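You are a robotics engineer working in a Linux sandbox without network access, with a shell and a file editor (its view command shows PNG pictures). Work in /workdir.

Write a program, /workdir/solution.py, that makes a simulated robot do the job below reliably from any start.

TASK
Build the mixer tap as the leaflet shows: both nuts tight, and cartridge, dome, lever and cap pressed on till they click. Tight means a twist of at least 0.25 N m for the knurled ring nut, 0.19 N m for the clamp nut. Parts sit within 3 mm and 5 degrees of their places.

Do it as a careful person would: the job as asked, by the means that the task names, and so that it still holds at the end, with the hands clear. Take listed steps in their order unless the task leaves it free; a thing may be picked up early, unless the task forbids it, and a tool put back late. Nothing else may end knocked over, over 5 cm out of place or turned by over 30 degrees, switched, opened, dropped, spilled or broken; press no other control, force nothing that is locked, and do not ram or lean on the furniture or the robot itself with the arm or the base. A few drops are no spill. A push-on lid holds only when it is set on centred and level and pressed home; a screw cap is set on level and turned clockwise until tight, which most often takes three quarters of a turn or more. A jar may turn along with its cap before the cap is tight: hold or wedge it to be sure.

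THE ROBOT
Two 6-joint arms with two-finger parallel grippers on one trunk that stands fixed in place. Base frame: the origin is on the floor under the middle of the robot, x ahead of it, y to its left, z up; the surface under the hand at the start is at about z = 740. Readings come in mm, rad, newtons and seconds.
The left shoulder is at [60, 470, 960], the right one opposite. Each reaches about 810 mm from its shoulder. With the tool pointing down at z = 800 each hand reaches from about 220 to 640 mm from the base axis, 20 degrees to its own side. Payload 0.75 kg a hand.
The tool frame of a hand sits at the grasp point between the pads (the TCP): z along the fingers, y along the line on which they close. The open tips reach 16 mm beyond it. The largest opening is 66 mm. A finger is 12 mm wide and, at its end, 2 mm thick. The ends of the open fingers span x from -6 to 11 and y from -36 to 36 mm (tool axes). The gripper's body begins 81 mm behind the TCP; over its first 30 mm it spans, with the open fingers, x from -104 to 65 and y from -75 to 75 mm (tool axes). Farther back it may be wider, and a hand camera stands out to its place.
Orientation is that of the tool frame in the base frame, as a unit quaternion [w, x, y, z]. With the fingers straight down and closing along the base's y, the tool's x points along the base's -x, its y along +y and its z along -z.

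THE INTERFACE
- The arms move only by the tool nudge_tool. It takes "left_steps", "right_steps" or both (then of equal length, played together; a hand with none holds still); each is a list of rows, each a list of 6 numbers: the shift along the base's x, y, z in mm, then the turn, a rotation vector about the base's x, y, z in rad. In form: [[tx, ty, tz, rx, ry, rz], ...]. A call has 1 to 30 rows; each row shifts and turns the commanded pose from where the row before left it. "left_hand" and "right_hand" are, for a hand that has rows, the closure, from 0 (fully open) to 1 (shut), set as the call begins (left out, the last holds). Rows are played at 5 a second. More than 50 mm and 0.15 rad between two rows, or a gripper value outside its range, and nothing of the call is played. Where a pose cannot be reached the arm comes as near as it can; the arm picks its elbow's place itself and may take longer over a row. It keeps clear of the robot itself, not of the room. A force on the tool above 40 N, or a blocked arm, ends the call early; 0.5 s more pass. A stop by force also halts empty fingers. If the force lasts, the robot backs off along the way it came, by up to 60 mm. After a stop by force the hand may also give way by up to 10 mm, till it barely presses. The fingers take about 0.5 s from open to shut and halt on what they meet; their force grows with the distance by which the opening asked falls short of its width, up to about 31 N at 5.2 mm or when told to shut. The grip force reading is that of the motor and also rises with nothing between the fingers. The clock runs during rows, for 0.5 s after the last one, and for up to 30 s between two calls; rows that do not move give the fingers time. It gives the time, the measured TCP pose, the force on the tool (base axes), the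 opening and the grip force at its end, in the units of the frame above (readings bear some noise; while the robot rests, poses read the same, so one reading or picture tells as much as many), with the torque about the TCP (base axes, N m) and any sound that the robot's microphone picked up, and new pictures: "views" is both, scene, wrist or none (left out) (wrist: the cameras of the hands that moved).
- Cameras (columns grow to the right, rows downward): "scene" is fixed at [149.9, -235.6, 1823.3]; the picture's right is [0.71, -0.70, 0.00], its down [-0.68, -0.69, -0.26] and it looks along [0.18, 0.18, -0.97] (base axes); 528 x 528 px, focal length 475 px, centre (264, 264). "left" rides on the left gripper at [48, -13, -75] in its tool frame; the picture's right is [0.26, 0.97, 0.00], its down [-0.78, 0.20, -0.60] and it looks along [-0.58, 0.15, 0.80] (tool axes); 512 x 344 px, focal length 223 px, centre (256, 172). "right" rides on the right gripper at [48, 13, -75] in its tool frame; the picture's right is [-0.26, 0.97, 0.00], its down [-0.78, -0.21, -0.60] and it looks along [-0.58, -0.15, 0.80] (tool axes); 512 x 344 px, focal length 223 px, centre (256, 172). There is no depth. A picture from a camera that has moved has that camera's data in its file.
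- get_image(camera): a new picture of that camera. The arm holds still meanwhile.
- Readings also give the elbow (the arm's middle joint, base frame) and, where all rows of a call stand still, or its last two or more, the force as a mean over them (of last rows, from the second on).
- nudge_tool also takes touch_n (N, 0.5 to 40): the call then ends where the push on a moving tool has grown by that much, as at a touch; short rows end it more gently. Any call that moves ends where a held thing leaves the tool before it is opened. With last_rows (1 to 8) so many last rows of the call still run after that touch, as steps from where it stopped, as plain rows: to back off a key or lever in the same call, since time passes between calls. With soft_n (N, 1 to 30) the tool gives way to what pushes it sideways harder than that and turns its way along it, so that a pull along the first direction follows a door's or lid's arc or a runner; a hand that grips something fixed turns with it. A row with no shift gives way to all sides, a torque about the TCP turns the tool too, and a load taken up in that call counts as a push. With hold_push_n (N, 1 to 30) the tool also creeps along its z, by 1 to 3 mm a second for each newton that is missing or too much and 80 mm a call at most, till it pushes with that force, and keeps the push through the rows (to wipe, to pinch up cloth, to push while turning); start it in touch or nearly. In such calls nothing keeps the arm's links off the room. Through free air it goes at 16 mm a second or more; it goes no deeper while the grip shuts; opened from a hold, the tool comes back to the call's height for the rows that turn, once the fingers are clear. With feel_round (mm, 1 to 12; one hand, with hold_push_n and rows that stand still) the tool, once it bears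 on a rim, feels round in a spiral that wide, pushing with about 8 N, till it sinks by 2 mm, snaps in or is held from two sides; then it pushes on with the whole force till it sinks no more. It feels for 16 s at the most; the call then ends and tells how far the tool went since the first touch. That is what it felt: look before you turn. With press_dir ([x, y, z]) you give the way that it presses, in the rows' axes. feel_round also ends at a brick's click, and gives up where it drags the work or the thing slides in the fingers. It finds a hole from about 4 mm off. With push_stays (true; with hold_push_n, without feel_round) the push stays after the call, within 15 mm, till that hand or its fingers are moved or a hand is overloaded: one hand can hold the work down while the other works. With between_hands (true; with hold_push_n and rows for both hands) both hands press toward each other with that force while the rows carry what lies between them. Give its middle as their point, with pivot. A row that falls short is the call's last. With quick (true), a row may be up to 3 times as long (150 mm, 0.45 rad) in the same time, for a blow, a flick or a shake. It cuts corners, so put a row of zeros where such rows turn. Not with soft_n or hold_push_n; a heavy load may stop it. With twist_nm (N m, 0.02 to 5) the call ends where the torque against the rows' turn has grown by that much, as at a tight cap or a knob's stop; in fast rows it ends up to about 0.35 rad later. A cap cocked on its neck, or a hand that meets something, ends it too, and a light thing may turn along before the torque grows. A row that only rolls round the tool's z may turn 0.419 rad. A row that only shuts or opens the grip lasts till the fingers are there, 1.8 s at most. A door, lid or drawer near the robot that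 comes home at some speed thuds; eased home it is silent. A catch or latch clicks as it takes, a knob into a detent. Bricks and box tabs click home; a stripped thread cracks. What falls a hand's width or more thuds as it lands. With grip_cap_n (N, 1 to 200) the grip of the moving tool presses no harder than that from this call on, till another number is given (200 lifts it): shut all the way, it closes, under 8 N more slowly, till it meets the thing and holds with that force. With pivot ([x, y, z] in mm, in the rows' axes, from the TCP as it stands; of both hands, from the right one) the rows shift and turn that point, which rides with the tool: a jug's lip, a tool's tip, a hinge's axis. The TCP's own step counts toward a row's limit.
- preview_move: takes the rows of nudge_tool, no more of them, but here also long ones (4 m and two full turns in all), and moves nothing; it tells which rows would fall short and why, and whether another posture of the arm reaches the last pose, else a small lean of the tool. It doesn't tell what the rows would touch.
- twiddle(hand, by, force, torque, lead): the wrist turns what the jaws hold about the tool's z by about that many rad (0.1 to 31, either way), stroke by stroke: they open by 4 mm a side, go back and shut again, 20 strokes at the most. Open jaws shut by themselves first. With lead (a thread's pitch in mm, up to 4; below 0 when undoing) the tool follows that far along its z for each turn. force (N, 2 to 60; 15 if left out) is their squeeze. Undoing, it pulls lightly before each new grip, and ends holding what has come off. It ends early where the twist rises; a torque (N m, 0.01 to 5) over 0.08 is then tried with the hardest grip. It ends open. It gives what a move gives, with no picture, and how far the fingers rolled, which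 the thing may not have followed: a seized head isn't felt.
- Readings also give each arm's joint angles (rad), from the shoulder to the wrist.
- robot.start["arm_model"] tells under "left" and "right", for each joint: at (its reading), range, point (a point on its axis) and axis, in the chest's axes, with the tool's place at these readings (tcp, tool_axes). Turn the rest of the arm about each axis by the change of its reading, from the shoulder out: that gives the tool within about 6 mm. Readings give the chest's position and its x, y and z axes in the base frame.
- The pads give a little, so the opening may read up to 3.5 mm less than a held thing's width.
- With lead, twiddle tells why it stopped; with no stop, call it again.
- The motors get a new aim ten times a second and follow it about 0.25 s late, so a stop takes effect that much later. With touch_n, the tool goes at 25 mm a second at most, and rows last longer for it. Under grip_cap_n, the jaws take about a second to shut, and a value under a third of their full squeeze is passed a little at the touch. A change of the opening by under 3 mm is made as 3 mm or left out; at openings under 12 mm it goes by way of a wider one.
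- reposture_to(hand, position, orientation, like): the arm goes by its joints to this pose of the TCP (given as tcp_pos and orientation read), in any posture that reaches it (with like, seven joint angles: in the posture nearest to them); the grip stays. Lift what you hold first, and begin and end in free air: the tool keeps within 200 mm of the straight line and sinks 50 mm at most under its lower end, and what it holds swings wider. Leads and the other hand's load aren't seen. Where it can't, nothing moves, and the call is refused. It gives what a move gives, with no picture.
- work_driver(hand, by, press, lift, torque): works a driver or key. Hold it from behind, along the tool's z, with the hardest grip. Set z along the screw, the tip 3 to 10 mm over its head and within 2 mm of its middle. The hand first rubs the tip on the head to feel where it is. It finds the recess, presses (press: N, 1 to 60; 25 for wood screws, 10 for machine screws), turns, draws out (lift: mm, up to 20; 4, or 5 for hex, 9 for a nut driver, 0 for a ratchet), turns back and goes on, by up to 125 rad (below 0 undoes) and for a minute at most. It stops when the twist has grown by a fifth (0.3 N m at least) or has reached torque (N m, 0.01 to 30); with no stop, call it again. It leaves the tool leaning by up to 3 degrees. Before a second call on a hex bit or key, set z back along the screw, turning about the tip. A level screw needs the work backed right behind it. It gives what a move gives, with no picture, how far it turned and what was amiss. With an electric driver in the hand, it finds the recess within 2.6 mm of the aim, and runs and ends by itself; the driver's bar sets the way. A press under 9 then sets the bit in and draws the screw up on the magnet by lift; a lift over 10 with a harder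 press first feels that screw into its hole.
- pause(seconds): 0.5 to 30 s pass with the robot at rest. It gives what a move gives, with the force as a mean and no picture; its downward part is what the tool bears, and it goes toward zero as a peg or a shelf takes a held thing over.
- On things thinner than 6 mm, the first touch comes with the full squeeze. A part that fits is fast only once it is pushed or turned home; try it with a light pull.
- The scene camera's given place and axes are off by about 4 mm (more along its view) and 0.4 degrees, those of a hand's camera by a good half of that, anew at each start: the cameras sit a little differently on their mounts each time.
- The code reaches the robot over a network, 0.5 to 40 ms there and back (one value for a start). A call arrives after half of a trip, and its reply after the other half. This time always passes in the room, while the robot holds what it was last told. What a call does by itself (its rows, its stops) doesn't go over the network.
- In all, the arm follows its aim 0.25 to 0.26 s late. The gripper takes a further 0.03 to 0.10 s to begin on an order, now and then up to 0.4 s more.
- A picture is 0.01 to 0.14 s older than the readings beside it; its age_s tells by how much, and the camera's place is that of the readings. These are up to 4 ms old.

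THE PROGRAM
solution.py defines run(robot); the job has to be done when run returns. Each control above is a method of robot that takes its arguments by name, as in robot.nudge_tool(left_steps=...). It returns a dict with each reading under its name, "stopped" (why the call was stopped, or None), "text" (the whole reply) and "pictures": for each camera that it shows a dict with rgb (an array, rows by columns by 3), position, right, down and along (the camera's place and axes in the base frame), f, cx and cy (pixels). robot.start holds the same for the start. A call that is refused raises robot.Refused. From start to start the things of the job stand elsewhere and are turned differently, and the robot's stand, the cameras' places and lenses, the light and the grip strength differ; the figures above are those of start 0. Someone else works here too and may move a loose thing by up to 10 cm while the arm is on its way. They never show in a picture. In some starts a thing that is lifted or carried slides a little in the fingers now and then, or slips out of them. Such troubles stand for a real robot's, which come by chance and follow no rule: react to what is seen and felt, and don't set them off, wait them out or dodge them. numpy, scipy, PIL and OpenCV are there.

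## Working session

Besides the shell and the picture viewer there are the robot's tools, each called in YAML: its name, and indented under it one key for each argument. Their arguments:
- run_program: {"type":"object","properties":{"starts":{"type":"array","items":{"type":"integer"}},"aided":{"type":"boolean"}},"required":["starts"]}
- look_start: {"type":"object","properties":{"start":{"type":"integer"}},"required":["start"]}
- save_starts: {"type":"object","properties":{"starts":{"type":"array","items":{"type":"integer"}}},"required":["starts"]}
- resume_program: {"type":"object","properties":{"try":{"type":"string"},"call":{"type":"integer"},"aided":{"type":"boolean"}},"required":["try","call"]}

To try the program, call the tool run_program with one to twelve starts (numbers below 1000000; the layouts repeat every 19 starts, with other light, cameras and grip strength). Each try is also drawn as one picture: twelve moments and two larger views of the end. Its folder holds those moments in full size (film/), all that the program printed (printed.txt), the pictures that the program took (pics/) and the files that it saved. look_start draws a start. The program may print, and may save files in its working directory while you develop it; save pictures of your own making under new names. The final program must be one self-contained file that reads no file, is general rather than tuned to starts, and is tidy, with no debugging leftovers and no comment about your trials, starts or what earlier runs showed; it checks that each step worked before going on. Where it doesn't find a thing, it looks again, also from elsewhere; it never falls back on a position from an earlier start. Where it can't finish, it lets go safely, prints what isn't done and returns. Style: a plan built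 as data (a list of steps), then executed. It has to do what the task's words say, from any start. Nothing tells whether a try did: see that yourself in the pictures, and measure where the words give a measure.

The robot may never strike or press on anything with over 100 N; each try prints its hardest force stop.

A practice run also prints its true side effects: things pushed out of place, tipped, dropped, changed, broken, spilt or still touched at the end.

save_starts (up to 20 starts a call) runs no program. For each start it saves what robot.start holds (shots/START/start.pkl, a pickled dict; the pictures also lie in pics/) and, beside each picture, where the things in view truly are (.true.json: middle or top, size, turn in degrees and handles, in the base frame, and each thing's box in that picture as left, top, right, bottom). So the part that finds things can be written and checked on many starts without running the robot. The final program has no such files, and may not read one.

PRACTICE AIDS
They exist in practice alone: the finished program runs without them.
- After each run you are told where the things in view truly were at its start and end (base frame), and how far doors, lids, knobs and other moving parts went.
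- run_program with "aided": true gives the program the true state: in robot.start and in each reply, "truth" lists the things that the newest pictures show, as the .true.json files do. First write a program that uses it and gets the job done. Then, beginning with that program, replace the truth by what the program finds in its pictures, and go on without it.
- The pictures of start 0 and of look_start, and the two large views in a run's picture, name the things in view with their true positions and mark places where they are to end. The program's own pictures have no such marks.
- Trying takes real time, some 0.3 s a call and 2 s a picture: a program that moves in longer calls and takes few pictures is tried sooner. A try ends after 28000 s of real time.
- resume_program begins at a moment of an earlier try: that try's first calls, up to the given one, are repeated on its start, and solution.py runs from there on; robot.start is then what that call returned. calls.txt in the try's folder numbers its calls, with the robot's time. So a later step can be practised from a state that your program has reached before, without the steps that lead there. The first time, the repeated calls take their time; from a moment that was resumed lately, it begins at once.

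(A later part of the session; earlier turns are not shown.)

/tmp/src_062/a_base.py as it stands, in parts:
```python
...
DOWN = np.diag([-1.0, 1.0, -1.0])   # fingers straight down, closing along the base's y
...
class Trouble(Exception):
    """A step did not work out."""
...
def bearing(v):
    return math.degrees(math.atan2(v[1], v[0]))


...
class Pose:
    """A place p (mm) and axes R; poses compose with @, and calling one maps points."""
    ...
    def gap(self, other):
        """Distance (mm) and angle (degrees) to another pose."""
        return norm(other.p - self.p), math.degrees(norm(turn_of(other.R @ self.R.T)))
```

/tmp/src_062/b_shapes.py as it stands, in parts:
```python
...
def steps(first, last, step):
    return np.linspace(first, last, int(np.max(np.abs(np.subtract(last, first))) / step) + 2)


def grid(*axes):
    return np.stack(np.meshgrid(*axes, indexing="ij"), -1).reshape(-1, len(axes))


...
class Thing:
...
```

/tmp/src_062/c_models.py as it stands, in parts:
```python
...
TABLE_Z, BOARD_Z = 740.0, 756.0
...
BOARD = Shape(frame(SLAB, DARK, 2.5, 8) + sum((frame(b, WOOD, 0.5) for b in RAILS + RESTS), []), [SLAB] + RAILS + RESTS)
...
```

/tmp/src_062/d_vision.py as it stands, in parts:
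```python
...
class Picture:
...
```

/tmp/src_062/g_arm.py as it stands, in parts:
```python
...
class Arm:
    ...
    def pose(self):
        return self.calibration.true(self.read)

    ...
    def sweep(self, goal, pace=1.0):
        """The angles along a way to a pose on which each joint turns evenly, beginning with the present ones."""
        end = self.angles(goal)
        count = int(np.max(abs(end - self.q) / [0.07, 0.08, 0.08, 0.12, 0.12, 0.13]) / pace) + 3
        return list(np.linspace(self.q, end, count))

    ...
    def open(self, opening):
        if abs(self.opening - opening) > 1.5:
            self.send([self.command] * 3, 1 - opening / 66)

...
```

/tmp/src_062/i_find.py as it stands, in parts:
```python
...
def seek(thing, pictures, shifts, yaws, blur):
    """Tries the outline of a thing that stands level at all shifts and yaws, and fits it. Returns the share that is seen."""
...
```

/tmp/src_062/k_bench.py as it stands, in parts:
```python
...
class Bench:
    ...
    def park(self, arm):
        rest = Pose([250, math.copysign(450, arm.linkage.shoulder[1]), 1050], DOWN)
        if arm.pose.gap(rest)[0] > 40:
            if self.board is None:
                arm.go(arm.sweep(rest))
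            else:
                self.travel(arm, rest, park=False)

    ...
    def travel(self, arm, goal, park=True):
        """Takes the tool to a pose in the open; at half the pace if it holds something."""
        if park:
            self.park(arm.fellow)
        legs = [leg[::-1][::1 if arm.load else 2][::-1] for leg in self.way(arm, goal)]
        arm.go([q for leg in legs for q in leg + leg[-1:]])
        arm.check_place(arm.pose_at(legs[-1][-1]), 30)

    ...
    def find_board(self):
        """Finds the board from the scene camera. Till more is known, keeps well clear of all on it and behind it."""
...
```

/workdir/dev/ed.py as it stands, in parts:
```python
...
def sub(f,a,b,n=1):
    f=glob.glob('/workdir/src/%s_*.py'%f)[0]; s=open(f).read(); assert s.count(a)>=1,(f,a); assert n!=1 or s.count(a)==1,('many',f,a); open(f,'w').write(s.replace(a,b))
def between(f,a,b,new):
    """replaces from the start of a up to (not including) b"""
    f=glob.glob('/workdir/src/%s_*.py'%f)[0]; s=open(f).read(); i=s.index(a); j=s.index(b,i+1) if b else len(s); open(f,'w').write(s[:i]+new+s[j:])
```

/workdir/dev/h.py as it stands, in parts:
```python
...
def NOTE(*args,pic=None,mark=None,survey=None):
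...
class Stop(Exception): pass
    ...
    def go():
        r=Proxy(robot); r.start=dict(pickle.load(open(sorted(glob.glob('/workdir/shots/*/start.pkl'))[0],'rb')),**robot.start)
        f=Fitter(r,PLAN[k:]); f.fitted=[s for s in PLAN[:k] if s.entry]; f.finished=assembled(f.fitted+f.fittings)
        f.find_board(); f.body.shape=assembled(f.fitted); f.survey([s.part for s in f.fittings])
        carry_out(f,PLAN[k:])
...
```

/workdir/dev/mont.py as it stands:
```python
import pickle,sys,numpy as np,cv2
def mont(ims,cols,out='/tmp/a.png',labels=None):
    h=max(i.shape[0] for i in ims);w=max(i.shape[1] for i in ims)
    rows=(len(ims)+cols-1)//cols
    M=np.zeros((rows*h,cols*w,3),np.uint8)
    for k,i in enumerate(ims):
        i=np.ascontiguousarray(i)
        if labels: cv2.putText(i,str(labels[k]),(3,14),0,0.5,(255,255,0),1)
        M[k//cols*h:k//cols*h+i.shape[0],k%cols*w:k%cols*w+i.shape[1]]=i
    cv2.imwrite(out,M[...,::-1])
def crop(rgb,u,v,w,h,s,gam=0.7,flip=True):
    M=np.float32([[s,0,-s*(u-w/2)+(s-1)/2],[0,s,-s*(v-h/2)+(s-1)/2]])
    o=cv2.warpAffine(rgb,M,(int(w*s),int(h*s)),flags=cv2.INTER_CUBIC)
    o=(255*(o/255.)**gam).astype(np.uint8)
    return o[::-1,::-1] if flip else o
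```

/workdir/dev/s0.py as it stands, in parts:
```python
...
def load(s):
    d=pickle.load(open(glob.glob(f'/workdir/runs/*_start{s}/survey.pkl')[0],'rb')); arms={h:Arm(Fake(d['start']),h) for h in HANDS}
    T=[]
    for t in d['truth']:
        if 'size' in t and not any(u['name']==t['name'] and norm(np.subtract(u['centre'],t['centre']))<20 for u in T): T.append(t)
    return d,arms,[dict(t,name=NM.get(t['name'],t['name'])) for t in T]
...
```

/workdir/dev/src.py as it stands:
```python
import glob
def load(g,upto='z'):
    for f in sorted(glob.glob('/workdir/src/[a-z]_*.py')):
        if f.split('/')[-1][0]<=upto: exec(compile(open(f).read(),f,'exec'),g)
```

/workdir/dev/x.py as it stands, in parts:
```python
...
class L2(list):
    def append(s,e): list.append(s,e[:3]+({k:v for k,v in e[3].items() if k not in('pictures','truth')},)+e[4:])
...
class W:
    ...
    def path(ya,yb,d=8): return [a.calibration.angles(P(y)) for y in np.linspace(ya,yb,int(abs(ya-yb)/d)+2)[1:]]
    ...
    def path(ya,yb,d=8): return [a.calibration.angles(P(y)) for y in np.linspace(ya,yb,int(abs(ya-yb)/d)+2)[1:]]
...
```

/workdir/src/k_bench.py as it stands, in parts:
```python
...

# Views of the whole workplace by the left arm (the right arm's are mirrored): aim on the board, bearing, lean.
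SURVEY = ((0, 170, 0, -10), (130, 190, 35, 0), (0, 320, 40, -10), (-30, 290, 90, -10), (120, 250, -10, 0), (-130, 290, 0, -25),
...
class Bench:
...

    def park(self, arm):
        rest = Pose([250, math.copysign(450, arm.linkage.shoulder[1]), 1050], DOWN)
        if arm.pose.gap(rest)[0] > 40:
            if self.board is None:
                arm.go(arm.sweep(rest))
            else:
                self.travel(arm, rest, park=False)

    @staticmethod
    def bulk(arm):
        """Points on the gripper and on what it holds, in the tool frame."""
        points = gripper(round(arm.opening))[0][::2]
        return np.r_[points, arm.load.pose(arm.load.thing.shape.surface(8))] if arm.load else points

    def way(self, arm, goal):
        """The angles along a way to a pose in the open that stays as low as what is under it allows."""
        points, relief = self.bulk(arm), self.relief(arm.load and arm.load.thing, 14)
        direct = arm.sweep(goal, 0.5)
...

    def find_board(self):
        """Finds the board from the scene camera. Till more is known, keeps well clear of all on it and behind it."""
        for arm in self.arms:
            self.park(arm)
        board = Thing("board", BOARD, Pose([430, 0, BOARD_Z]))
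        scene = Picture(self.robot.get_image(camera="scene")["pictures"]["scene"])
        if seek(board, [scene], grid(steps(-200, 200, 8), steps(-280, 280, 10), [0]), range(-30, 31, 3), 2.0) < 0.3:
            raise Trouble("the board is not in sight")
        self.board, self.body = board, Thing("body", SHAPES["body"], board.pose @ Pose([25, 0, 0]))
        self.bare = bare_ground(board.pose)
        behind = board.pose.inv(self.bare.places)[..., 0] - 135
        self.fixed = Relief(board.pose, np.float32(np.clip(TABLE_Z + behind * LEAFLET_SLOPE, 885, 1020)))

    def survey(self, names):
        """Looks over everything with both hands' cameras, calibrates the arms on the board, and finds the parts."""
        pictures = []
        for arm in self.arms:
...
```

```bash
cd /workdir; sed -n 1,99p src/g_arm.py; sed -n 132,330p src/g_arm.py
```

```text
# ---------------------------------------------------------------- the arms

class Play:
    """By how much each joint's command must lead it: for its sag, and for its play either way. Learnt on the way.

    The state: the commanded pose's unknown offset (shift in the base frame, turn in the tool frame),
    and for each joint the sag per mm of lever, a passing bias, and half the play.
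    """

    WIDTH = np.radians([0.12, 0.62, 0.38, 0.14, 0.17, 0.15])
    SAG = np.radians([0, 3.0, 1.3, 1.5, 1.3, 0]) / 1000
    STIFFNESS = np.array([350, 320, 450, 60, 80, 7]) * 1000.0     # N mm per rad
    BIAS, SLIP = math.radians(0.16), math.radians(0.13)

    def __init__(self, linkage):
        self.linkage = linkage
        self.state = np.r_[np.zeros(6), self.SAG, np.zeros(6), self.WIDTH]
        self.doubt = np.diag(np.r_[np.zeros(6), self.SAG * 0.2, np.full(6, self.BIAS), self.WIDTH * 0.2] ** 2)

    @property
    def width(self):
        return self.state[18:]

    def terms(self, q, side):
        """The leads as a linear function of the state, and the tool's motion (turn in its own frame) per joint."""
        axes, points, tool = self.linkage.chain(q)
        motion = np.c_[np.cross(axes, tool.p - points), axes @ tool.R].T
        weight = np.array([tool.p, 0.35 * points[2] + 0.65 * points[4], points[4], tool.p, tool.p, tool.p])
        levers = (axes * np.cross(weight - points, Z)).sum(1)
        return np.c_[-np.linalg.inv(motion), np.diag(levers), np.eye(6), np.diag(side * np.ones(6))], motion

    def lead(self, q, side=0):
        return self.terms(q, side)[0] @ self.state

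    def restart(self, q):
        """Returns the command that holds the arm where it stands, of which little is known."""
        self.state[:6], self.doubt[:6], self.doubt[:, :6] = 0, 0, 0
        spread = self.terms(q, 0)[1] * (self.WIDTH + np.radians([0.1, 0, 0, 0.1, 0.1, 1]))
        self.doubt[:6, :6] = spread @ spread.T
        return q + self.lead(q)

    def explains(self, q, lead):
        """Whether a lead is about what sag and play allow. If not, the robot has changed the command by itself."""
        beyond = lead - self.lead(q)
        return norm(self.linkage.jacobian(q)[:3] @ (beyond - np.clip(beyond, -self.width, self.width))) < 13

    def learn(self, q, lead, way, went, travel):
        keep = np.ones(24)
        keep[12:18] = math.exp(-4 * travel - 0.02)
        self.state, self.doubt = self.state * keep, self.doubt * np.outer(keep, keep) + np.diag(1 - keep ** 2) * self.BIAS ** 2
        side = np.where(went, way, np.sign(lead - self.lead(q)))
        slopes = self.terms(q, side)[0]
        for joint, slope in enumerate(slopes):
            surprise, spread = lead[joint] - slope @ self.state, self.doubt @ slope
            if went[joint] or surprise * side[joint] > 0:
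                gain = spread / (slope @ spread + self.SLIP ** 2)
                self.state, self.doubt = self.state + gain * surprise, self.doubt - np.outer(gain, spread)
        self.state[18:] = np.clip(self.width, self.WIDTH * 0.4, self.WIDTH * 1.7)


class Arm:
    """One arm. Poses are true poses of its TCP, angles are readings. Its commands are made joint by joint."""

    NOTCH = math.radians(0.088)     # the finest step of a joint's command
    NEAR = 220.0                    # with its wrist nearer than this to its shoulder, the hand meets the arm's own base

    def __init__(self, robot, hand):
        self.robot, self.hand, self.fellow = robot, hand, None
        self.linkage = Linkage(robot.start["arm_model"][hand], np.array(robot.start["chest position"]))
        self.calibration, self.play = Calibration(self.linkage), Play(self.linkage)
        self.load = None
        self.clicked, self.gains = False, 1
        self.note(robot.start)
        self.lose_command()

    def note(self, reply):
        w, x, y, z = reply[self.hand + "_orientation"]
        self.read = Pose(reply[self.hand + "_tcp_pos"], Rotation.from_quat([x, y, z, w]).as_matrix())
        self.q = self.linkage.solve(self.read)
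        self.opening, self.reply = reply[self.hand + "_gripper_width"], reply
        self.force, self.torque = np.array(reply[self.hand + "_wrist_force"]), np.array(reply[self.hand + "_torque"])
        for sound in re.findall("snap|click|pop", "".join(re.findall("^heard.*", reply["text"], re.MULTILINE))):
            self.clicked = sound != "pop"       # a part pops when it comes loose again

    def lose_command(self):
        """After a control has moved the command by itself, takes it to be where the arm stands."""
        self.command = self.play.restart(self.q)

    @property
    def pose(self):
        return self.calibration.true(self.read)

    def reaches(self, pose, spare=8.0):
        q, margin = self.calibration.angles(pose), 0.06 + 0.005 * spare
        inside = np.all((q > self.linkage.limits[0] + margin) & (q < self.linkage.limits[1] - margin)) and q[4] > 0.3
        return inside and spare < self.spare(pose) < self.linkage.upper + self.linkage.fore - self.NEAR - spare


    def call(self, control, **arguments):
        try:
            reply = getattr(self.robot, control)(**arguments)
        except self.robot.Refused as refusal:
            raise Trouble(f"a move of the {self.hand} arm was refused: {refusal}") from refusal
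        for arm in (self, self.fellow):
            arm.note(reply)
        return reply

    def send(self, commands, closure=None, **options):
        """Plays joint commands, one a row. Returns why they were cut short, or None."""
        rows, last = [], self.linkage.chain(self.command)[2]
        for command in commands:
            pose = self.linkage.chain(command)[2]
            row = offset(pose, last)
            parts = int(max(norm(row[:3]) / 49, norm(row[3:]) / 0.148)) + 1
            rows, last = rows + [(row / parts).tolist()] * parts, pose
        if closure is not None:
            options[self.hand + "_hand"] = closure
        for first in range(0, len(rows), 30):
            stopped = self.call("nudge_tool", **{self.hand + "_steps": rows[first:first + 30]}, **options)["stopped"]
            if stopped:
                self.lose_command()
                return stopped
        self.command = commands[-1]
        return None

    def follow(self, path, free=True, **options):
        """Takes the joints along a path of angles. In free air, learns from it where their play lies."""
        start, last, since, way, commands = self.q, self.q, self.q, np.zeros(6), []
        side = (self.command - self.q - self.play.lead(self.q)) / self.play.width
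        for q in path:
            moves = abs(q - last) > self.NOTCH * 0.8
            since = np.where(moves & (np.sign(q - last) != way), last, since)
            way, last = np.where(moves, np.sign(q - last), way), np.where(moves, q, last)
            side = np.where(moves, way, side)
            commands.append(last + self.play.lead(last, side))
        stopped = self.send(commands + commands[-1:], **options)
        if free and not stopped:
            if self.play.explains(self.q, self.command - self.q):
                went = way * (self.q - since) > self.NOTCH
                self.play.learn(self.q, self.command - self.q, way, went, norm((self.q - start)[:5]))
            else:
                NOTE("   jump", np.degrees(self.command - self.q - self.play.lead(self.q)), self.force)
                self.lose_command()
        return stopped

    def bearing_on(self, goal, force, tip=(0, 0, 0)):
        """The command with which the tool, held at a pose, bears on its point `tip` with a force."""
        q = self.angles(goal)
        yields = self.slopes(tip)[:3].T @ force / Play.STIFFNESS
        return q + yields + self.play.lead(q, np.sign(yields) * [0, 1, 0, 0, 0, 0])

    def line(self, goal, pace, start=None):
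        """The angles along a straight way to a pose, with rows of at most `pace` mm."""
        start = self.pose if start is None else start
        distance, degrees = start.gap(goal)
        count = int(max(distance, degrees * 4) / pace) + 1
        return [self.angles(start.toward(goal, (k + 1) / count)) for k in range(count)]

    def sweep(self, goal, pace=1.0):
        """The angles along a way to a pose on which each joint turns evenly, beginning with the present ones."""
        end = self.angles(goal)
        count = int(np.max(abs(end - self.q) / [0.07, 0.08, 0.08, 0.12, 0.12, 0.13]) / pace) + 3
        return list(np.linspace(self.q, end, count))

    def slopes(self, tip):
        """How a point of the tool shifts, and the tool turns, with each joint."""
        slopes = self.linkage.jacobian(self.q + self.calibration.values[:6])
        slopes[:3] += np.cross(slopes[3:].T, self.pose.R @ tip).T
        return slopes

    def settle(self, goal, within=0.7, tip=(0, 0, 0), tries=6, height=0.5):
        """Corrects the pose, by the joints that do it best, till the tool's point `tip` is in place."""
        goal, weights = self.drawn_in(goal, 0), np.r_[1, 1, height, 40, 40, 20]
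        for leeway in within * (1 + np.arange(tries) / 5):
            pose = self.pose
            miss = np.r_[goal(tip) - pose(tip), turn_of(goal.R @ pose.R.T)] * weights
            if norm(miss[:3]) < leeway and norm(miss[3:]) < leeway * 1.2 or self.force[2] > 11:
                break
            slopes, options = self.slopes(tip) * weights[:, None], []
            for used in itertools.product((0, 1), repeat=6):
                step = np.linalg.lstsq(slopes * used, miss, rcond=None)[0]
                options.append((norm(slopes @ step - miss) ** 2 + ((slopes * used * Play.SLIP) ** 2).sum(), step))
            step = min(options[1:], key=lambda option: option[0])[1]
            self.follow([self.q + step / max(1, abs(step).max() / 0.05)])

    def check_place(self, goal, within):
        if norm(self.pose(Z * TIP) - goal(Z * TIP)) > within:
            raise Trouble(f"the {self.hand} hand does not get to its place")

    def go(self, path):
        if self.follow(path):
            raise Trouble(f"the {self.hand} arm was stopped: {self.reply['stopped']}")

    def move(self, goal, pace=25.0):
        self.go(self.line(goal, pace))

    def relax(self):
        """Takes off any push."""
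        self.send([self.q + self.play.lead(self.q)] * 2)

    def wiggle(self, first, last, tip=(0, 0, 0)):
        """Leads the tool's tip twice round, by the wrist alone, on a radius that goes from first to last (mm)."""
        wrist = np.linalg.pinv(self.slopes(tip)[[0, 1, 5], 3:])
        turns = np.arange(1, 15) * (2 * np.pi / 7.4) + np.random.uniform(0, 2 * np.pi)
        circle = np.linspace(first, last, len(turns))[:, None] * np.c_[np.cos(turns), np.sin(turns), 0 * turns]
        return self.send([self.command + np.r_[0, 0, 0, wrist @ shift] for shift in circle] + [self.command] * 2)

    def open(self, opening):
        if abs(self.opening - opening) > 1.5:
            self.send([self.command] * 3, 1 - opening / 66)

    def shut(self):
        self.send([self.command] * 5, 1.0)

    def look(self):
        self.send([self.command], views="wrist")
        picture = Picture(self.reply["pictures"][self.hand], self.gains)
        picture.read, picture.angles = self.read, self.q
        self.calibration.place(picture)
        picture.mask_fingers(picture.tool, self.opening)
        return picture
```

```bash
cd /workdir; cat dev/h.py dev/stub.py dev/ed.py; sed -n 560,640p src/l_build.py; cat src/c_models.py | sed -n 1,110p
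```

```text
"""dev harness: loads src, logs NOTEs to log.txt, pickles the fitter at each step"""
import resource,sys,pickle,os,time,traceback,glob; sys.path.insert(0,'/workdir/dev')
import src; src.load(globals(),'z'); OPTIONS=[]
from mont import *
np.set_printoptions(precision=1,suppress=True,linewidth=200)
NM={'tap body':'body','swivel spout':'spout','knurled ring nut':'ring nut','tap cartridge':'cartridge','dome cover':'dome','mixer lever':'lever','lever cap':'cap'}
class S: clock=0; n=0; truth=[]; calls=0; f=None; fitter=None
class Proxy:
    def __init__(s,r): s.r=r; s.start=r.start; s.Refused=r.Refused
    def __getattr__(s,k):
        f=getattr(s.r,k)
        def g(**a):
            r=f(**a); S.calls+=1; S.clock=r.get('clock',S.clock)
            if r.get('pictures') and 'truth' in r: S.truth=[dict(t,name=NM.get(t['name'],t['name'])) for t in r['truth'] if 'size' in t]
            ex=[l for l in r['text'].split('\n') if l.startswith('heard')]
            if ex or r.get('stopped'): NOTE('   !!',*ex,str(r.get('stopped'))[:110])
            return r
        return g
def drawpic(p,things,s=2,box=None):
    im=np.ascontiguousarray(cv2.resize((255*(p.rgb/255.)**.7).astype(np.uint8),None,fx=s,fy=s,interpolation=cv2.INTER_CUBIC))
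    for t in things:
        for u in p.expect(t,things)[1]: cv2.circle(im,tuple(np.round((u+.5)*s-.5).astype(int)),0,(0,255,0),-1)
    if box is not None:
        u=np.round(p.project(np.array(box[0],float))*s).astype(int); w,h=box[1]*s//2,box[2]*s//2
        im=np.pad(im,((h,h),(w,w),(0,0))); u=np.clip(u,0,[512*s,344*s]); im=im[u[1]:u[1]+2*h,u[0]:u[0]+2*w]
    return im[::-1,::-1]
def where(f,a):
    q=f.body.pose.inv@a.pose@a.load.pose; return np.r_[q.p,np.degrees(np.cross(Z,q.z))[:2]]
def fmt(v):
    if isinstance(v,(float,np.floating)): return '%.2f'%v
    if isinstance(v,np.ndarray): return '['+' '.join('%.1f'%x for x in v.ravel())+']'
    if isinstance(v,(list,tuple)): return '('+' '.join(map(fmt,v))+')'
    return str(v)
def bbc(t):
    P=t.pose(t.shape.surface(4)); return (P.min(0)+P.max(0))/2
def tru(t):
    c=[u for u in S.truth if u['name']==t.name]
    if not c: return ''
    u=min(c,key=lambda u:norm(u['centre']-t.centre)); return 'T%s t%d y%d'%(fmt(np.array(u['centre'])),u['tilt'],u['yaw'])
def meta(p): return dict({k:v for k,v in p.__dict__.items() if k not in('rgb','image','free')},gains=p.image.mean((0,1),dtype=float)/p.rgb.mean((0,1)))
def gains_of(tone): return BOARD_COLOUR/(np.exp(tone[2]+np.array([tone[0],0,tone[1]]))-4)
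def dump(f,name):
    r=f.robot; f.robot=None
    for a in f.arms: a.robot=None; a.reply={k:v for k,v in a.reply.items() if k!='pictures'}
    pickle.dump(f,open(name,'wb')); f.robot=r
    for a in f.arms: a.robot=r
def NOTE(*args,pic=None,mark=None,survey=None):
    if S.f is None: S.f=open('log.txt','a'); os.makedirs('notes',exist_ok=True)
    tail=''
    if pic:
        S.n+=1; p,th=pic; tail='#%d %s'%(S.n,tru(th[0]))
        cv2.imwrite('notes/%03d.jpg'%S.n,np.ascontiguousarray(drawpic(p,th,2)[...,::-1]),[cv2.IMWRITE_JPEG_QUALITY,92])
        pickle.dump((p.rgb,meta(p),np.packbits(p.free),[(t.name,t.pose) for t in th],S.truth),open('notes/%03d.pkl'%S.n,'wb'))
    if mark:
        f,k=mark; dump(f,'m%d.pkl'%k); tail='(%d) cpu %d calls %d'%(k,time.process_time(),S.calls)
        if getattr(S,'stop',None)==k: S.f.write('%.1f STOP (%d)\n'%(S.clock,k)); S.f.flush(); raise Stop
    if survey:
        f,pics,haze=survey; S.n+=1
        im=np.clip(np.stack([haze.shares[PALE,3]+haze.shares[SCARLET,3]+haze.shares[YELLOW,4],haze.shares[PALE,3]+haze.shares[YELLOW,4]+haze.shares[BLACK,4],haze.shares[PALE,3]+haze.shares[AZURE,5]],-1)*200+(1-f.table[...,None])*[0,0,55]+(f.fixed.heights[...,None]>f.bare.heights[...,None]+5)*[0,50,0],0,255).astype(np.uint8)
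        for t in f.loose: im.reshape(-1,3)[haze.ground.cells(t.pose(t.shape.wires[::3,:3]))]=(255,0,255)
        cv2.imwrite('notes/%03d.jpg'%S.n,cv2.resize(im[::-1,::-1,::-1],None,fx=2,fy=2))
        pickle.dump([(p.rgb,meta(p),np.packbits(p.free)) for p in pics],open('notes/%03d.pkl'%S.n,'wb'))
        sh={id(o[2]):o[0] for o in OPTIONS}
        tail='#%d '%S.n+'; '.join('%s %s t%d %.2f'%(t.name,fmt(t.centre),angle(t.pose.z,Z),sh.get(id(t),0)) for t in f.loose if args[0]=='found' or t.name==args[1]); OPTIONS.clear()
    S.f.write('%.1f '%S.clock+' '.join(map(fmt,args))+' '+tail+'\n'); S.f.flush()
class Stop(Exception): pass
def loadpic(rgb,d,free):
    p=Picture.__new__(Picture); p.__dict__.update(d); p.rgb=rgb; p.balance(d['gains'] if 'gains' in d else gains_of(d['board_tone'])); p.free=np.unpackbits(free)[:rgb.size//3].reshape(rgb.shape[:2]); return p
def guarded(fn):
    try: fn()
    except Stop: print('stopped as asked')
    except Exception: tb=traceback.format_exc(); print(tb[-700:]); NOTE('CRASH',tb)
    print('clock %d cpu %d calls %d rss %d'%(S.clock,time.process_time(),S.calls,resource.getrusage(0).ru_maxrss/1024))
def fresh(robot,stop=None):
    S.stop=stop; guarded(lambda:run(Proxy(robot)))
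def revive(robot,run_,k):
    f=pickle.load(open('/workdir/runs/%s/m%d.pkl'%(run_,k),'rb')); f.robot=r=Proxy(robot)
    f.fittings=[s for s in PLAN[k:] if s.entry]; f.fitted=[s for s in PLAN[:k] if s.entry]; f.body.shape=assembled(f.fitted); f.finished=assembled(f.fitted+f.fittings)
    for t in f.loose: t.shape=SHAPES[t.name]
    for a in f.arms:
        a.robot=r; a.note(robot.start)
        if not hasattr(a,'gains'): a.gains=gains_of(a.tone)
    return upgrade(f)
def resume(robot,run_,k,stop=None):
    S.stop=stop; guarded(lambda:carry_out(revive(robot,run_,k),PLAN[k:]))
def upgrade(f):
    f.__dict__.setdefault('bad_places',[])
    for t in f.loose: t.__dict__.setdefault('shunned',[])
    if f.board is not None and f.fixed.heights.shape[0]!=Relief.SIZE[0]:
        n=Relief.SIZE[0]-f.fixed.heights.shape[0]; f.bare=bare_ground(f.board.pose); f.table=np.pad(f.table,((n,0),(0,0)))
        f.fixed=Relief(f.board.pose,np.float32(np.maximum(np.pad(f.fixed.heights,((n,0),(0,0)),'edge'),TRUNK_Z*(f.bare.places[...,0]<TRUNK_X))))
    return f
_send=Arm.send
def traced(arm,commands,closure=None,**o):
    r=_send(arm,commands,closure,**o)
    fr=sys._getframe(1); names=[]
    while fr and len(names)<3: names.append(fr.f_code.co_name); fr=fr.f_back
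    loc=sys._getframe(1).f_locals; goal=loc['path'][-1] if 'path' in loc and len(loc['path']) else None
    miss='' if goal is None else 'miss %s dq %s'%(fmt(arm.pose.p-arm.calibration.true(arm.linkage.chain(goal)[2]).p),fmt(np.degrees(arm.q-goal)))
    odd=[l for l in arm.reply['text'].split('\n') if not l.startswith(('left','right','chest','clock','force','mean','picture'))]
    with open('trace.txt','a') as t: t.write('%.1f %s %s n%d %s sp%d %s lead %s off %s F%s w%.0f %s\n'%(S.clock,arm.hand[0],'<'.join(names),len(commands),fmt(arm.pose.p),arm.spare(arm.pose),miss,fmt(np.degrees(commands[-1]-arm.q)),fmt(arm.play.state[:3]),fmt(arm.force),arm.opening,' | '.join(odd)[:200]))
    return r
Arm.send=traced
def afresh(robot,k,stop=None):
    """a new survey in the middle of a try, then the plan from step k on"""
    def go():
        r=Proxy(robot); r.start=dict(pickle.load(open(sorted(glob.glob('/workdir/shots/*/start.pkl'))[0],'rb')),**robot.start)
        f=Fitter(r,PLAN[k:]); f.fitted=[s for s in PLAN[:k] if s.entry]; f.finished=assembled(f.fitted+f.fittings)
        f.find_board(); f.body.shape=assembled(f.fitted); f.survey([s.part for s in f.fittings])
        carry_out(f,PLAN[k:])
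    S.stop=stop; guarded(go)
import sys; sys.path.insert(0,'/workdir/dev')
import h
def run(robot): h.fresh(robot)
import glob
def sub(f,a,b,n=1):
    f=glob.glob('/workdir/src/%s_*.py'%f)[0]; s=open(f).read(); assert s.count(a)>=1,(f,a); assert n!=1 or s.count(a)==1,('many',f,a); open(f,'w').write(s.replace(a,b))
def between(f,a,b,new):
    """replaces from the start of a up to (not including) b"""
    f=glob.glob('/workdir/src/%s_*.py'%f)[0]; s=open(f).read(); i=s.index(a); j=s.index(b,i+1) if b else len(s); open(f,'w').write(s[:i]+new+s[j:])


def attempt(fitter, step, first=0):
    """Tries a step a few times. Returns whether it worked."""
    for count in range(first, ATTEMPTS):
        try:
            fitter.do(step, again=count > 0)
            return True
        except (Trouble, ValueError) as trouble:    # or a fit had nothing to go on
            print(f"{step.title}: {trouble}")
            NOTE("TROUBLE", trouble)
        if not all(attempt(fitter, other) for other in step.remedy):
            break
    return False


def carry_out(fitter, plan):
    for number, step in enumerate(plan):
        NOTE("STEP", step.title, mark=(fitter, PLAN.index(step)))
        if not attempt(fitter, step):
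            attempt(fitter, GIVE_UP, first=1)
            print("not done:", "; ".join(step.title for step in plan[number:]))
            return
    print("the tap is built")


def run(robot):
    carry_out(Fitter(robot, PLAN), PLAN)


# ---------------------------------------------------------------- the board and the tap's parts
# Each part's frame has its origin in the middle of its foot and z up, as it sits on the tap.

TABLE_Z, BOARD_Z = 740.0, 756.0
SLAB = Block((-105, -340, -16), (105, 340, 0))
RAILS = [Block((x - 34, y + dy - 3.5, 0), (x + 34, y + dy + 3.5, 7))
         for x, y in ((-50, 125), (-50, 210), (50, 210)) for dy in (-12, 12)]
RESTS = [Block((46, -325, 0), (78, -293, 21)), Block((-81, -301, 0), (-55, -283, 14))]
BOARD = Shape(frame(SLAB, DARK, 2.5, 8) + sum((frame(b, WOOD, 0.5) for b in RAILS + RESTS), []), [SLAB] + RAILS + RESTS)
PLATE = Block((-60, -75, 0), (60, 75, 14))
PIPE = np.array([(-27, 0, 27.5), (-202, 0, 50.3)])

SHAPES = {
    "body": Shape(frame(PLATE, BRIGHT, 1.0, 5, CREASE, False) + flanks((0, 0, 16), (0, 0, 100), 22, BRASS)
                  + rim(17.7, 127.6, IN, TOP, ANY, CREASE) + rim(20.2, 127.6, OUT, TOP, BRASS),
                  [PLATE, Tube(0, 22, 14, 97), Tube(17.7, 22, 97, 112), Tube(17.7, 20.2, 112, 128)], (0, 0, 20)),
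    "base seal": Shape(rim(28, 5, OUT, TOP, DARK, radius=0.8) + rim(28, 0, OUT, FOOT, DARK, radius=0.8)
                       + rim(23, 5, IN, TOP, DARK, radius=1.2) + rim(23, 0, IN, FOOT, DARK, radius=1.2),
                       [Tube(23, 28, 0, 5)], (0, 0, 2.5)),
    "base ring": Shape(rim(22.7, 12, IN, TOP, METAL, CREASE) + rim(29.5, 10, OUT, TOP, METAL, CREASE)
                       + rim(22.7, 1.5, IN, FOOT, METAL, UNDER) + rim(29.5, 0, OUT, FOOT, METAL, UNDER),
                       [Tube(22.7, 29.5, 0, 10), Tube(22.7, 27, 10, 12)], (0, 0, 5.5)),
    "slide ring": Shape(rim(27.5, 7, OUT, TOP, BRIGHT) + rim(27.4, 0.2, OUT, FOOT, BRIGHT)
                        + rim(23, 6.7, IN, TOP, BRIGHT) + rim(23.1, 0.8, IN, FOOT, BRIGHT),
                        [Tube(23, 27.5, 0, 7)], (0, 0, 3.5)),
    "spout": Shape(rim(22.6, 55.5, IN, TOP, METAL, CREASE) + rim(28, 55.7, OUT, TOP, METAL, CREASE)
                   + faint(rim(28, 0, OUT, FOOT, ANY, CREASE) + rim(22.6, 0, IN, FOOT, ANY, CREASE))
                   + flanks((0, 0, 2), (0, 0, 54), 23, METAL) + flanks(*PIPE, 9.5, METAL)
                   + posed(rim(11.3, 0, OUT, TOP, METAL), Pose(PIPE[1], swing(Z, PIPE[1] - PIPE[0])))
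                   + flanks((-186, 0, 36), (-186, 0, 22), 10, ANY),
                   [Tube(22.6, 28, 0, 56), rod(*PIPE, 11.5), rod((-186, 0, 46), (-186, 0, 21), 11.5)], (-60, 0, 33)),
    "ring nut": Shape(rim(23, 11.7, IN, TOP, METAL, CREASE) + rim(27.9, 11.7, OUT, TOP, METAL, CREASE),
                      [Tube(23, 27.9, 0, 12)], (0, 0, 6)),
    "cartridge": Shape(flanks((0, 0, 2), (0, 0, 36), 17.5, BLUE) + rim(17.5, 0.5, OUT, FOOT, BLUE, radius=1)
                       + rim(17.5, 36.8, OUT, TOP, BLUE, radius=1) + rim(12, 49.7, OUT, TOP, BRIGHT, radius=1)
                       + flanks((0, 0, 40), (0, 0, 49), 12, BRIGHT)
                       + flanks((0, 0, 53), (0, 0, 67), 4.4, BRASS) + rim(4.4, 68.5, OUT, TOP, BRASS),
                       [Tube(0, 17.5, 0, 38), Tube(0, 12, 38, 50.5), Tube(0, 4.4, 50.5, 69)], (0, 0, 24)),
    "clamp nut": Shape(rim(24.7, 20.3, OUT, TOP, BRASS, CREASE, 1) + rim(12.3, 21, IN, TOP, BRASS, CREASE)
                       + rim(24.5, 0.3, OUT, FOOT, BRASS, CREASE) + rim(21, 0, IN, FOOT, BRASS, CREASE),
                       [Tube(21, 24.5, 0, 18), Tube(12.3, 24.5, 18, 21)], (0, 0, 13)),
    "limiter ring": Shape(rim(16, 8, OUT, TOP, RED) + rim(15.7, 0, OUT, FOOT, RED)
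                          + rim(12.3, 8, IN, TOP, RED) + rim(12.7, 0.6, IN, FOOT, RED), [Tube(12.4, 16, 0, 8)], (0, 0, 4)),
    "dome": Shape(rim(16.4, 32, IN, TOP, METAL, CREASE) + rim(28, 24.8, OUT, TOP, METAL, CREASE)
                  + faint(rim(28, 0, OUT, FOOT, ANY, CREASE) + rim(25, 0, IN, FOOT, ANY, CREASE)),
                  [Tube(25, 28, 0, 25), Tube(16.4, 25, 25, 28), Tube(16.4, 20, 28, 32)], (0, 0, 17)),
    "lever": Shape(rim(21.9, 19.5, OUT, TOP, METAL, CREASE) + rim(7.8, 25.7, OUT, TOP, ANY, CREASE)
                   + faint(rim(22, 0, OUT, FOOT, ANY, CREASE))
                   + line((-25, 9, 19.6), (-108, 9, 19.6), Y, Z, METAL, CREASE)
                   + line((-25, -9, 19.6), (-108, -9, 19.6), -Y, Z, METAL, CREASE)
                   + line((-110, -8, 19.6), (-110, 8, 19.6), -X, Z, METAL, CREASE),
                   [Tube(0, 22, 0, 20), Tube(0, 7.8, 20, 27), Block((-110, -9, 14), (-20, 9, 20))], (-16, 0, 12)),
    "cap": Shape(rim(12.1, 10.2, OUT, TOP, DARK, radius=1) + rim(12, 0, OUT, FOOT, DARK)
                 + rim(8.6, 0, IN, FOOT, ANY, CREASE) + flanks((0, 0, 1), (0, 0, 9), 12, DARK),
                 [Tube(8.6, 12, 0, 7), Tube(0, 12, 7, 10.5)], (0, 0, 6)),
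}
POINTED = ("spout", "lever")      # the other parts are round
RINGS = ("base seal", "base ring", "slide ring", "ring nut", "limiter ring")    # from afar, they look the same either way up


def joined(tap, name, height):
    """The shape of the tap with one more part on it. Of the added edges only those of coloured parts are relied on."""
    shape, seat = SHAPES[name], Pose(Z * height)
    coloured = shape.wires[abs(norm(shape.wires[:, 12:15]) - 1) < 0.01]
    return Shape([tap.wires] + posed([coloured], seat), tap.solids + [Placed(shape, seat)], tap.centre)
```

```bash
cd /workdir; export OMP_NUM_THREADS=1 OPENBLAS_NUM_THREADS=1; python3 - <<'E'
import sys; sys.path.insert(0,'/workdir/dev')
from ed import *
# --- look for the board with the arms in several places
sub('k','''# Views of the whole workplace by the left arm''','''# Where the left hand waits (the right hand's places are mirrored); if it hides the board from the scene camera there, at the next.
WAITING = ((250, 450, 1050), (330, 170, 1050), (400, 480, 1150), (120, 720, 1050))
# Views of the whole workplace by the left arm''')
between('k','    def park(self, arm):','    @staticmethod\n    def bulk','''    def park(self, arm, place=WAITING[0]):
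        rest = Pose(np.multiply(place, [1, np.sign(arm.linkage.shoulder[1]), 1]), DOWN)
        if arm.pose.gap(rest)[0] > 40:
            if self.board is None:
                arm.go(arm.sweep(rest))
            else:
                self.travel(arm, rest, park=False)

''')
between('k','    def find_board(self):','        self.board, self.body = board,','''    def find_board(self):
        """Finds the board from the scene camera. Till more is known, keeps well clear of all on it and behind it."""
        sightings, shifts = [], grid(steps(-200, 200, 8), steps(-280, 280, 10), [0])
        for place in WAITING:
            for arm in self.arms:
                self.park(arm, place)
            board = Thing("board", BOARD, Pose([430, 0, BOARD_Z]))
            scene = Picture(self.robot.get_image(camera="scene")["pictures"]["scene"])
            sightings.append((seek(board, [scene], shifts, range(-30, 31, 3), 2.0), board))
            NOTE("board", sightings[-1][0], board.pose.p, bearing(board.pose.R[:, 0]))
            if sightings[-1][0] > 0.4:
                break
        share, board = max(sightings, key=lambda sighting: sighting[0])
        if share < 0.25:
            raise Trouble("the board is not in sight")
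''')
E
cd /tmp/w; cat > r3.py <<'E'
import sys; sys.path.insert(0,'/workdir/dev')
from h import *
import json
seen={}
for d in sorted(glob.glob('/workdir/runs/0[3-6]*_start*')):
    fs=sorted(glob.glob(d+'/pics/*_scene.png'))
    if len(fs)>=2 and os.path.basename(fs[1]).startswith('004'): seen[int(d.split('start')[-1])]=fs[:2]
keys=sorted(seen)[int(sys.argv[1])::2]
for n in keys:
    out=[]
    for f in seen[n]:
        j=json.load(open(f[:-3]+'json')); j['rgb']=cv2.imread(f)[...,::-1].copy()
        if j['position'][2]>1700 and abs(j['position'][1])<400 and n%3: break
        b=Thing('board',BOARD,Pose([430,0,BOARD_Z]))
        s=seek(b,[Picture(j)],grid(steps(-200, 200, 8), steps(-280, 280, 10), [0]),range(-30,31,3),2.0)
        out.append('%.2f %s %.1f'%(s,np.round(b.pose.p[:2]),bearing(b.pose.R[:,0])))
    if out: print(n,np.round(j['position']).astype(int),*out,sep='  ',flush=True)
E
(python3 r3.py 0 > r3a.txt 2>&1 &) ; timeout 500 python3 r3.py 1 > r3b.txt 2>&1; sleep 5; cat r3a.txt r3b.txt | sort -n
```

```text
20  [ 325 -796 1422]  0.62 [ 465. -100.] -0.0  0.54 [ 465. -100.] -0.0
21  [  87 -798 1428]  0.61 [460. -93.] 0.0  0.48 [460. -93.] -0.0
23  [ 233  609 1412]  0.46 [462. -99.] 0.1  0.34 [ 463. -100.] -0.2
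24  [  59  -78 1796]  0.73 [376. -43.] -0.4  0.82 [377. -42.] -0.4
27  [ 208  -13 1824]  0.59 [ 462. -107.] -0.0  0.81 [ 462. -107.] -0.1
39  [ 228  -74 1769]  0.59 [463. -96.] 0.1  0.76 [463. -96.] 0.1
57  [ 322 -852 1393]  0.63 [410. -52.] 0.2  0.57 [410. -52.] 0.2
58  [-101  264 1501]  0.69 [466. -94.] 0.2  0.68 [466. -94.] 0.2
63  [ 200 1060 2167]  0.56 [458. -53.] -0.1  0.59 [458. -53.] -0.2
66  [ 198  218 1781]  0.51 [411.  -4.] -0.2  0.77 [411.  -3.] -0.2
68  [ 314 -814 1391]  0.52 [459. -53.] 0.2  0.46 [459. -53.] 0.2
69  [  30 -167 1722]  0.63 [421. -94.] 0.2  0.71 [421. -94.] 0.2
81  [ -85 -233 2107]  0.73 [377. -32.] -0.3  0.80 [377. -31.] -0.4
82  [ 236  885 1778]  0.46 [457. -45.] -0.3  0.45 [457. -45.] 0.2
84  [  34  569 1953]  0.47 [462. -87.] 0.8  0.49 [463. -87.] 0.5
90  [ 260 -302 1810]  0.69 [454. -99.] 0.4  0.76 [454. -99.] 0.4
91  [ 243 -660 1429]  0.48 [459.  -1.] 0.4  0.48 [459.  -2.] 0.4
93  [ 125 -181 1751]  0.56 [ 462. -144.] -0.3  0.75 [ 462. -144.] -0.3
94  [ 172 -444 2048]  0.46 [469. -29.] 0.0  0.56 [468. -29.] 0.2
98  [ 330 -791 1482]  0.68 [ 466. -104.] -0.1  0.66 [ 466. -104.] -0.1
102  [ 191 -962 1142]  0.51 [ 472. -103.] -0.4  0.52 [ 472. -103.] -0.4
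104  [ 144  457 2068]  0.57 [417.   6.] -0.0  0.78 [417.   6.] -0.0
108  [ -10 -216 2086]  0.54 [461. -46.] -0.3  0.61 [461. -46.] -0.2
114  [ 372 -847 1404]  0.54 [415. -54.] 0.1  0.53 [415. -54.] 0.1
116  [ -65 -887 1806]  0.52 [464. -93.] 0.4  0.54 [463. -92.] 0.5
128  [ 147 -448 2118]  0.61 [ 455. -108.] -0.1  0.68 [ 456. -109.] -0.1
147  [  50 -197 1767]  0.68 [ 463. -103.] -0.2  0.78 [ 463. -103.] -0.1
201  [ 211  225 1762]  0.68 [467. -51.] -0.2  0.75 [467. -51.] -0.2
204  [ 251 -207 1825]  0.62 [459. -95.] 0.4  0.80 [459. -96.] 0.4
207  [ 159  666 1155]  0.61 [ 463. -150.] -0.4  0.53 [ 463. -150.] -0.4
210  [ 267 -244 1766]  0.62 [466. -90.] 0.2  0.70 [466. -90.] 0.2
211  [ -173 -1146  2093]  0.53 [468. -90.] 0.2  0.57 [468. -90.] 0.1
212  [ 332 -748 1534]  0.57 [ 468. -102.] 0.0  0.55 [ 468. -102.] 0.0
213  [ 199 -118 1776]  0.44 [471. -95.] -0.2  0.61 [470. -94.] -0.0
231  [ 274 -264 1799]  0.70 [463. -95.] 0.2  0.77 [464. -95.] 0.1
237  [ 169   16 1798]  0.60 [422.   1.] -0.1  0.71 [422.   1.] 0.0
```

```bash
cd /workdir; export OMP_NUM_THREADS=1 OPENBLAS_NUM_THREADS=1; grep -n "def lies_flat" -A6 src/*.py; grep -n "class Tube" -A16 src/b_shapes.py; grep -n "def steps" -A5 src/a_base.py; grep -n "def noting" -B2 -A12 src/*.py; grep -n "class Thing" -A16 src/*.py; python3 - <<'E'
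import sys; sys.path.insert(0,'/workdir/dev')
from ed import *
sub('k',"WAITING = ((250, 450, 1050), (330, 170, 1050), (400, 480, 1150), (120, 720, 1050))","WAITING = ((250, 450, 1050), (330, 170, 1050))")
E
```

```text
src/i_find.py:200:def lies_flat(thing):
src/i_find.py-201-    return any(abs(angle(thing.pose.z, Z) - angle(rest.z, Z)) < 1.5 for rest in stances(thing.name).values())
src/i_find.py-202-
src/i_find.py-203-
src/i_find.py-204-def examine(thing, pictures, ground, others=()):
src/i_find.py-205-    """Fits a part that lies at rest. Returns the share of its outline that is seen, and how much outline that is."""
src/i_find.py-206-    def fit_leaning(part):
79:class Tube:
80-    """A hollow or full cylinder about the z axis."""
81-
82-    def __init__(self, inner, outer, foot, top):
83-        self.inner, self.outer, self.foot, self.top = inner, outer, foot, top
84-
85-    def hides(self, points, eye):
86-        ray = unit(eye - points) + 1e-9
87-        ends = (np.array([self.foot + 0.6, self.top - 0.6])[:, None] - points[:, 2]) / ray[:, 2]
88-        near, far = np.maximum(ends.min(0), 0.5), np.minimum(ends.max(0), norm(eye - points))
89-        closest = -(points * ray)[:, :2].sum(1) / (ray[:, :2] ** 2).sum(1)
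90-        r = [norm(points[:, :2] + ray[:, :2] * t[:, None]) for t in (near, far, np.clip(closest, near, far))]
91-        return (near < far) & (r[2] < self.outer - 0.6) & (np.maximum(r[0], r[1]) > self.inner + 0.6)
92-
93-    def depth(self, points):
94-        r, z = norm(points[..., :2]), points[..., 2]
95-        return np.min([self.outer - r, r - (self.inner or -99), z - self.foot, self.top - z], axis=0)
src/a_base.py-27-
src/a_base.py-28-@contextlib.contextmanager
src/a_base.py:29:def noting(failures, choice):
src/a_base.py-30-    """Adds a choice to a list if it leads to trouble."""
src/a_base.py-31-    try:
src/a_base.py-32-        yield
src/a_base.py-33-    except Trouble:
src/a_base.py-34-        failures.append(choice)
src/a_base.py-35-        raise
src/a_base.py-36-
src/a_base.py-37-
src/a_base.py-38-# ---------------------------------------------------------------- geometry
src/a_base.py-39-
src/a_base.py-40-def turn(vector):
src/a_base.py-41-    return cv2.Rodrigues(np.asarray(vector, float))[0]
src/b_shapes.py:184:class Thing:
src/b_shapes.py-185-    name: str
src/b_shapes.py-186-    shape: Shape
src/b_shapes.py-187-    pose: Pose
src/b_shapes.py-188-    shunned: list = field(default_factory=list)     # the tool's poses in which it could not be reached
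src/b_shapes.py-189-
src/b_shapes.py-190-    @property
src/b_shapes.py-191-    def centre(self):
src/b_shapes.py-192-        return self.pose(self.shape.centre)
```

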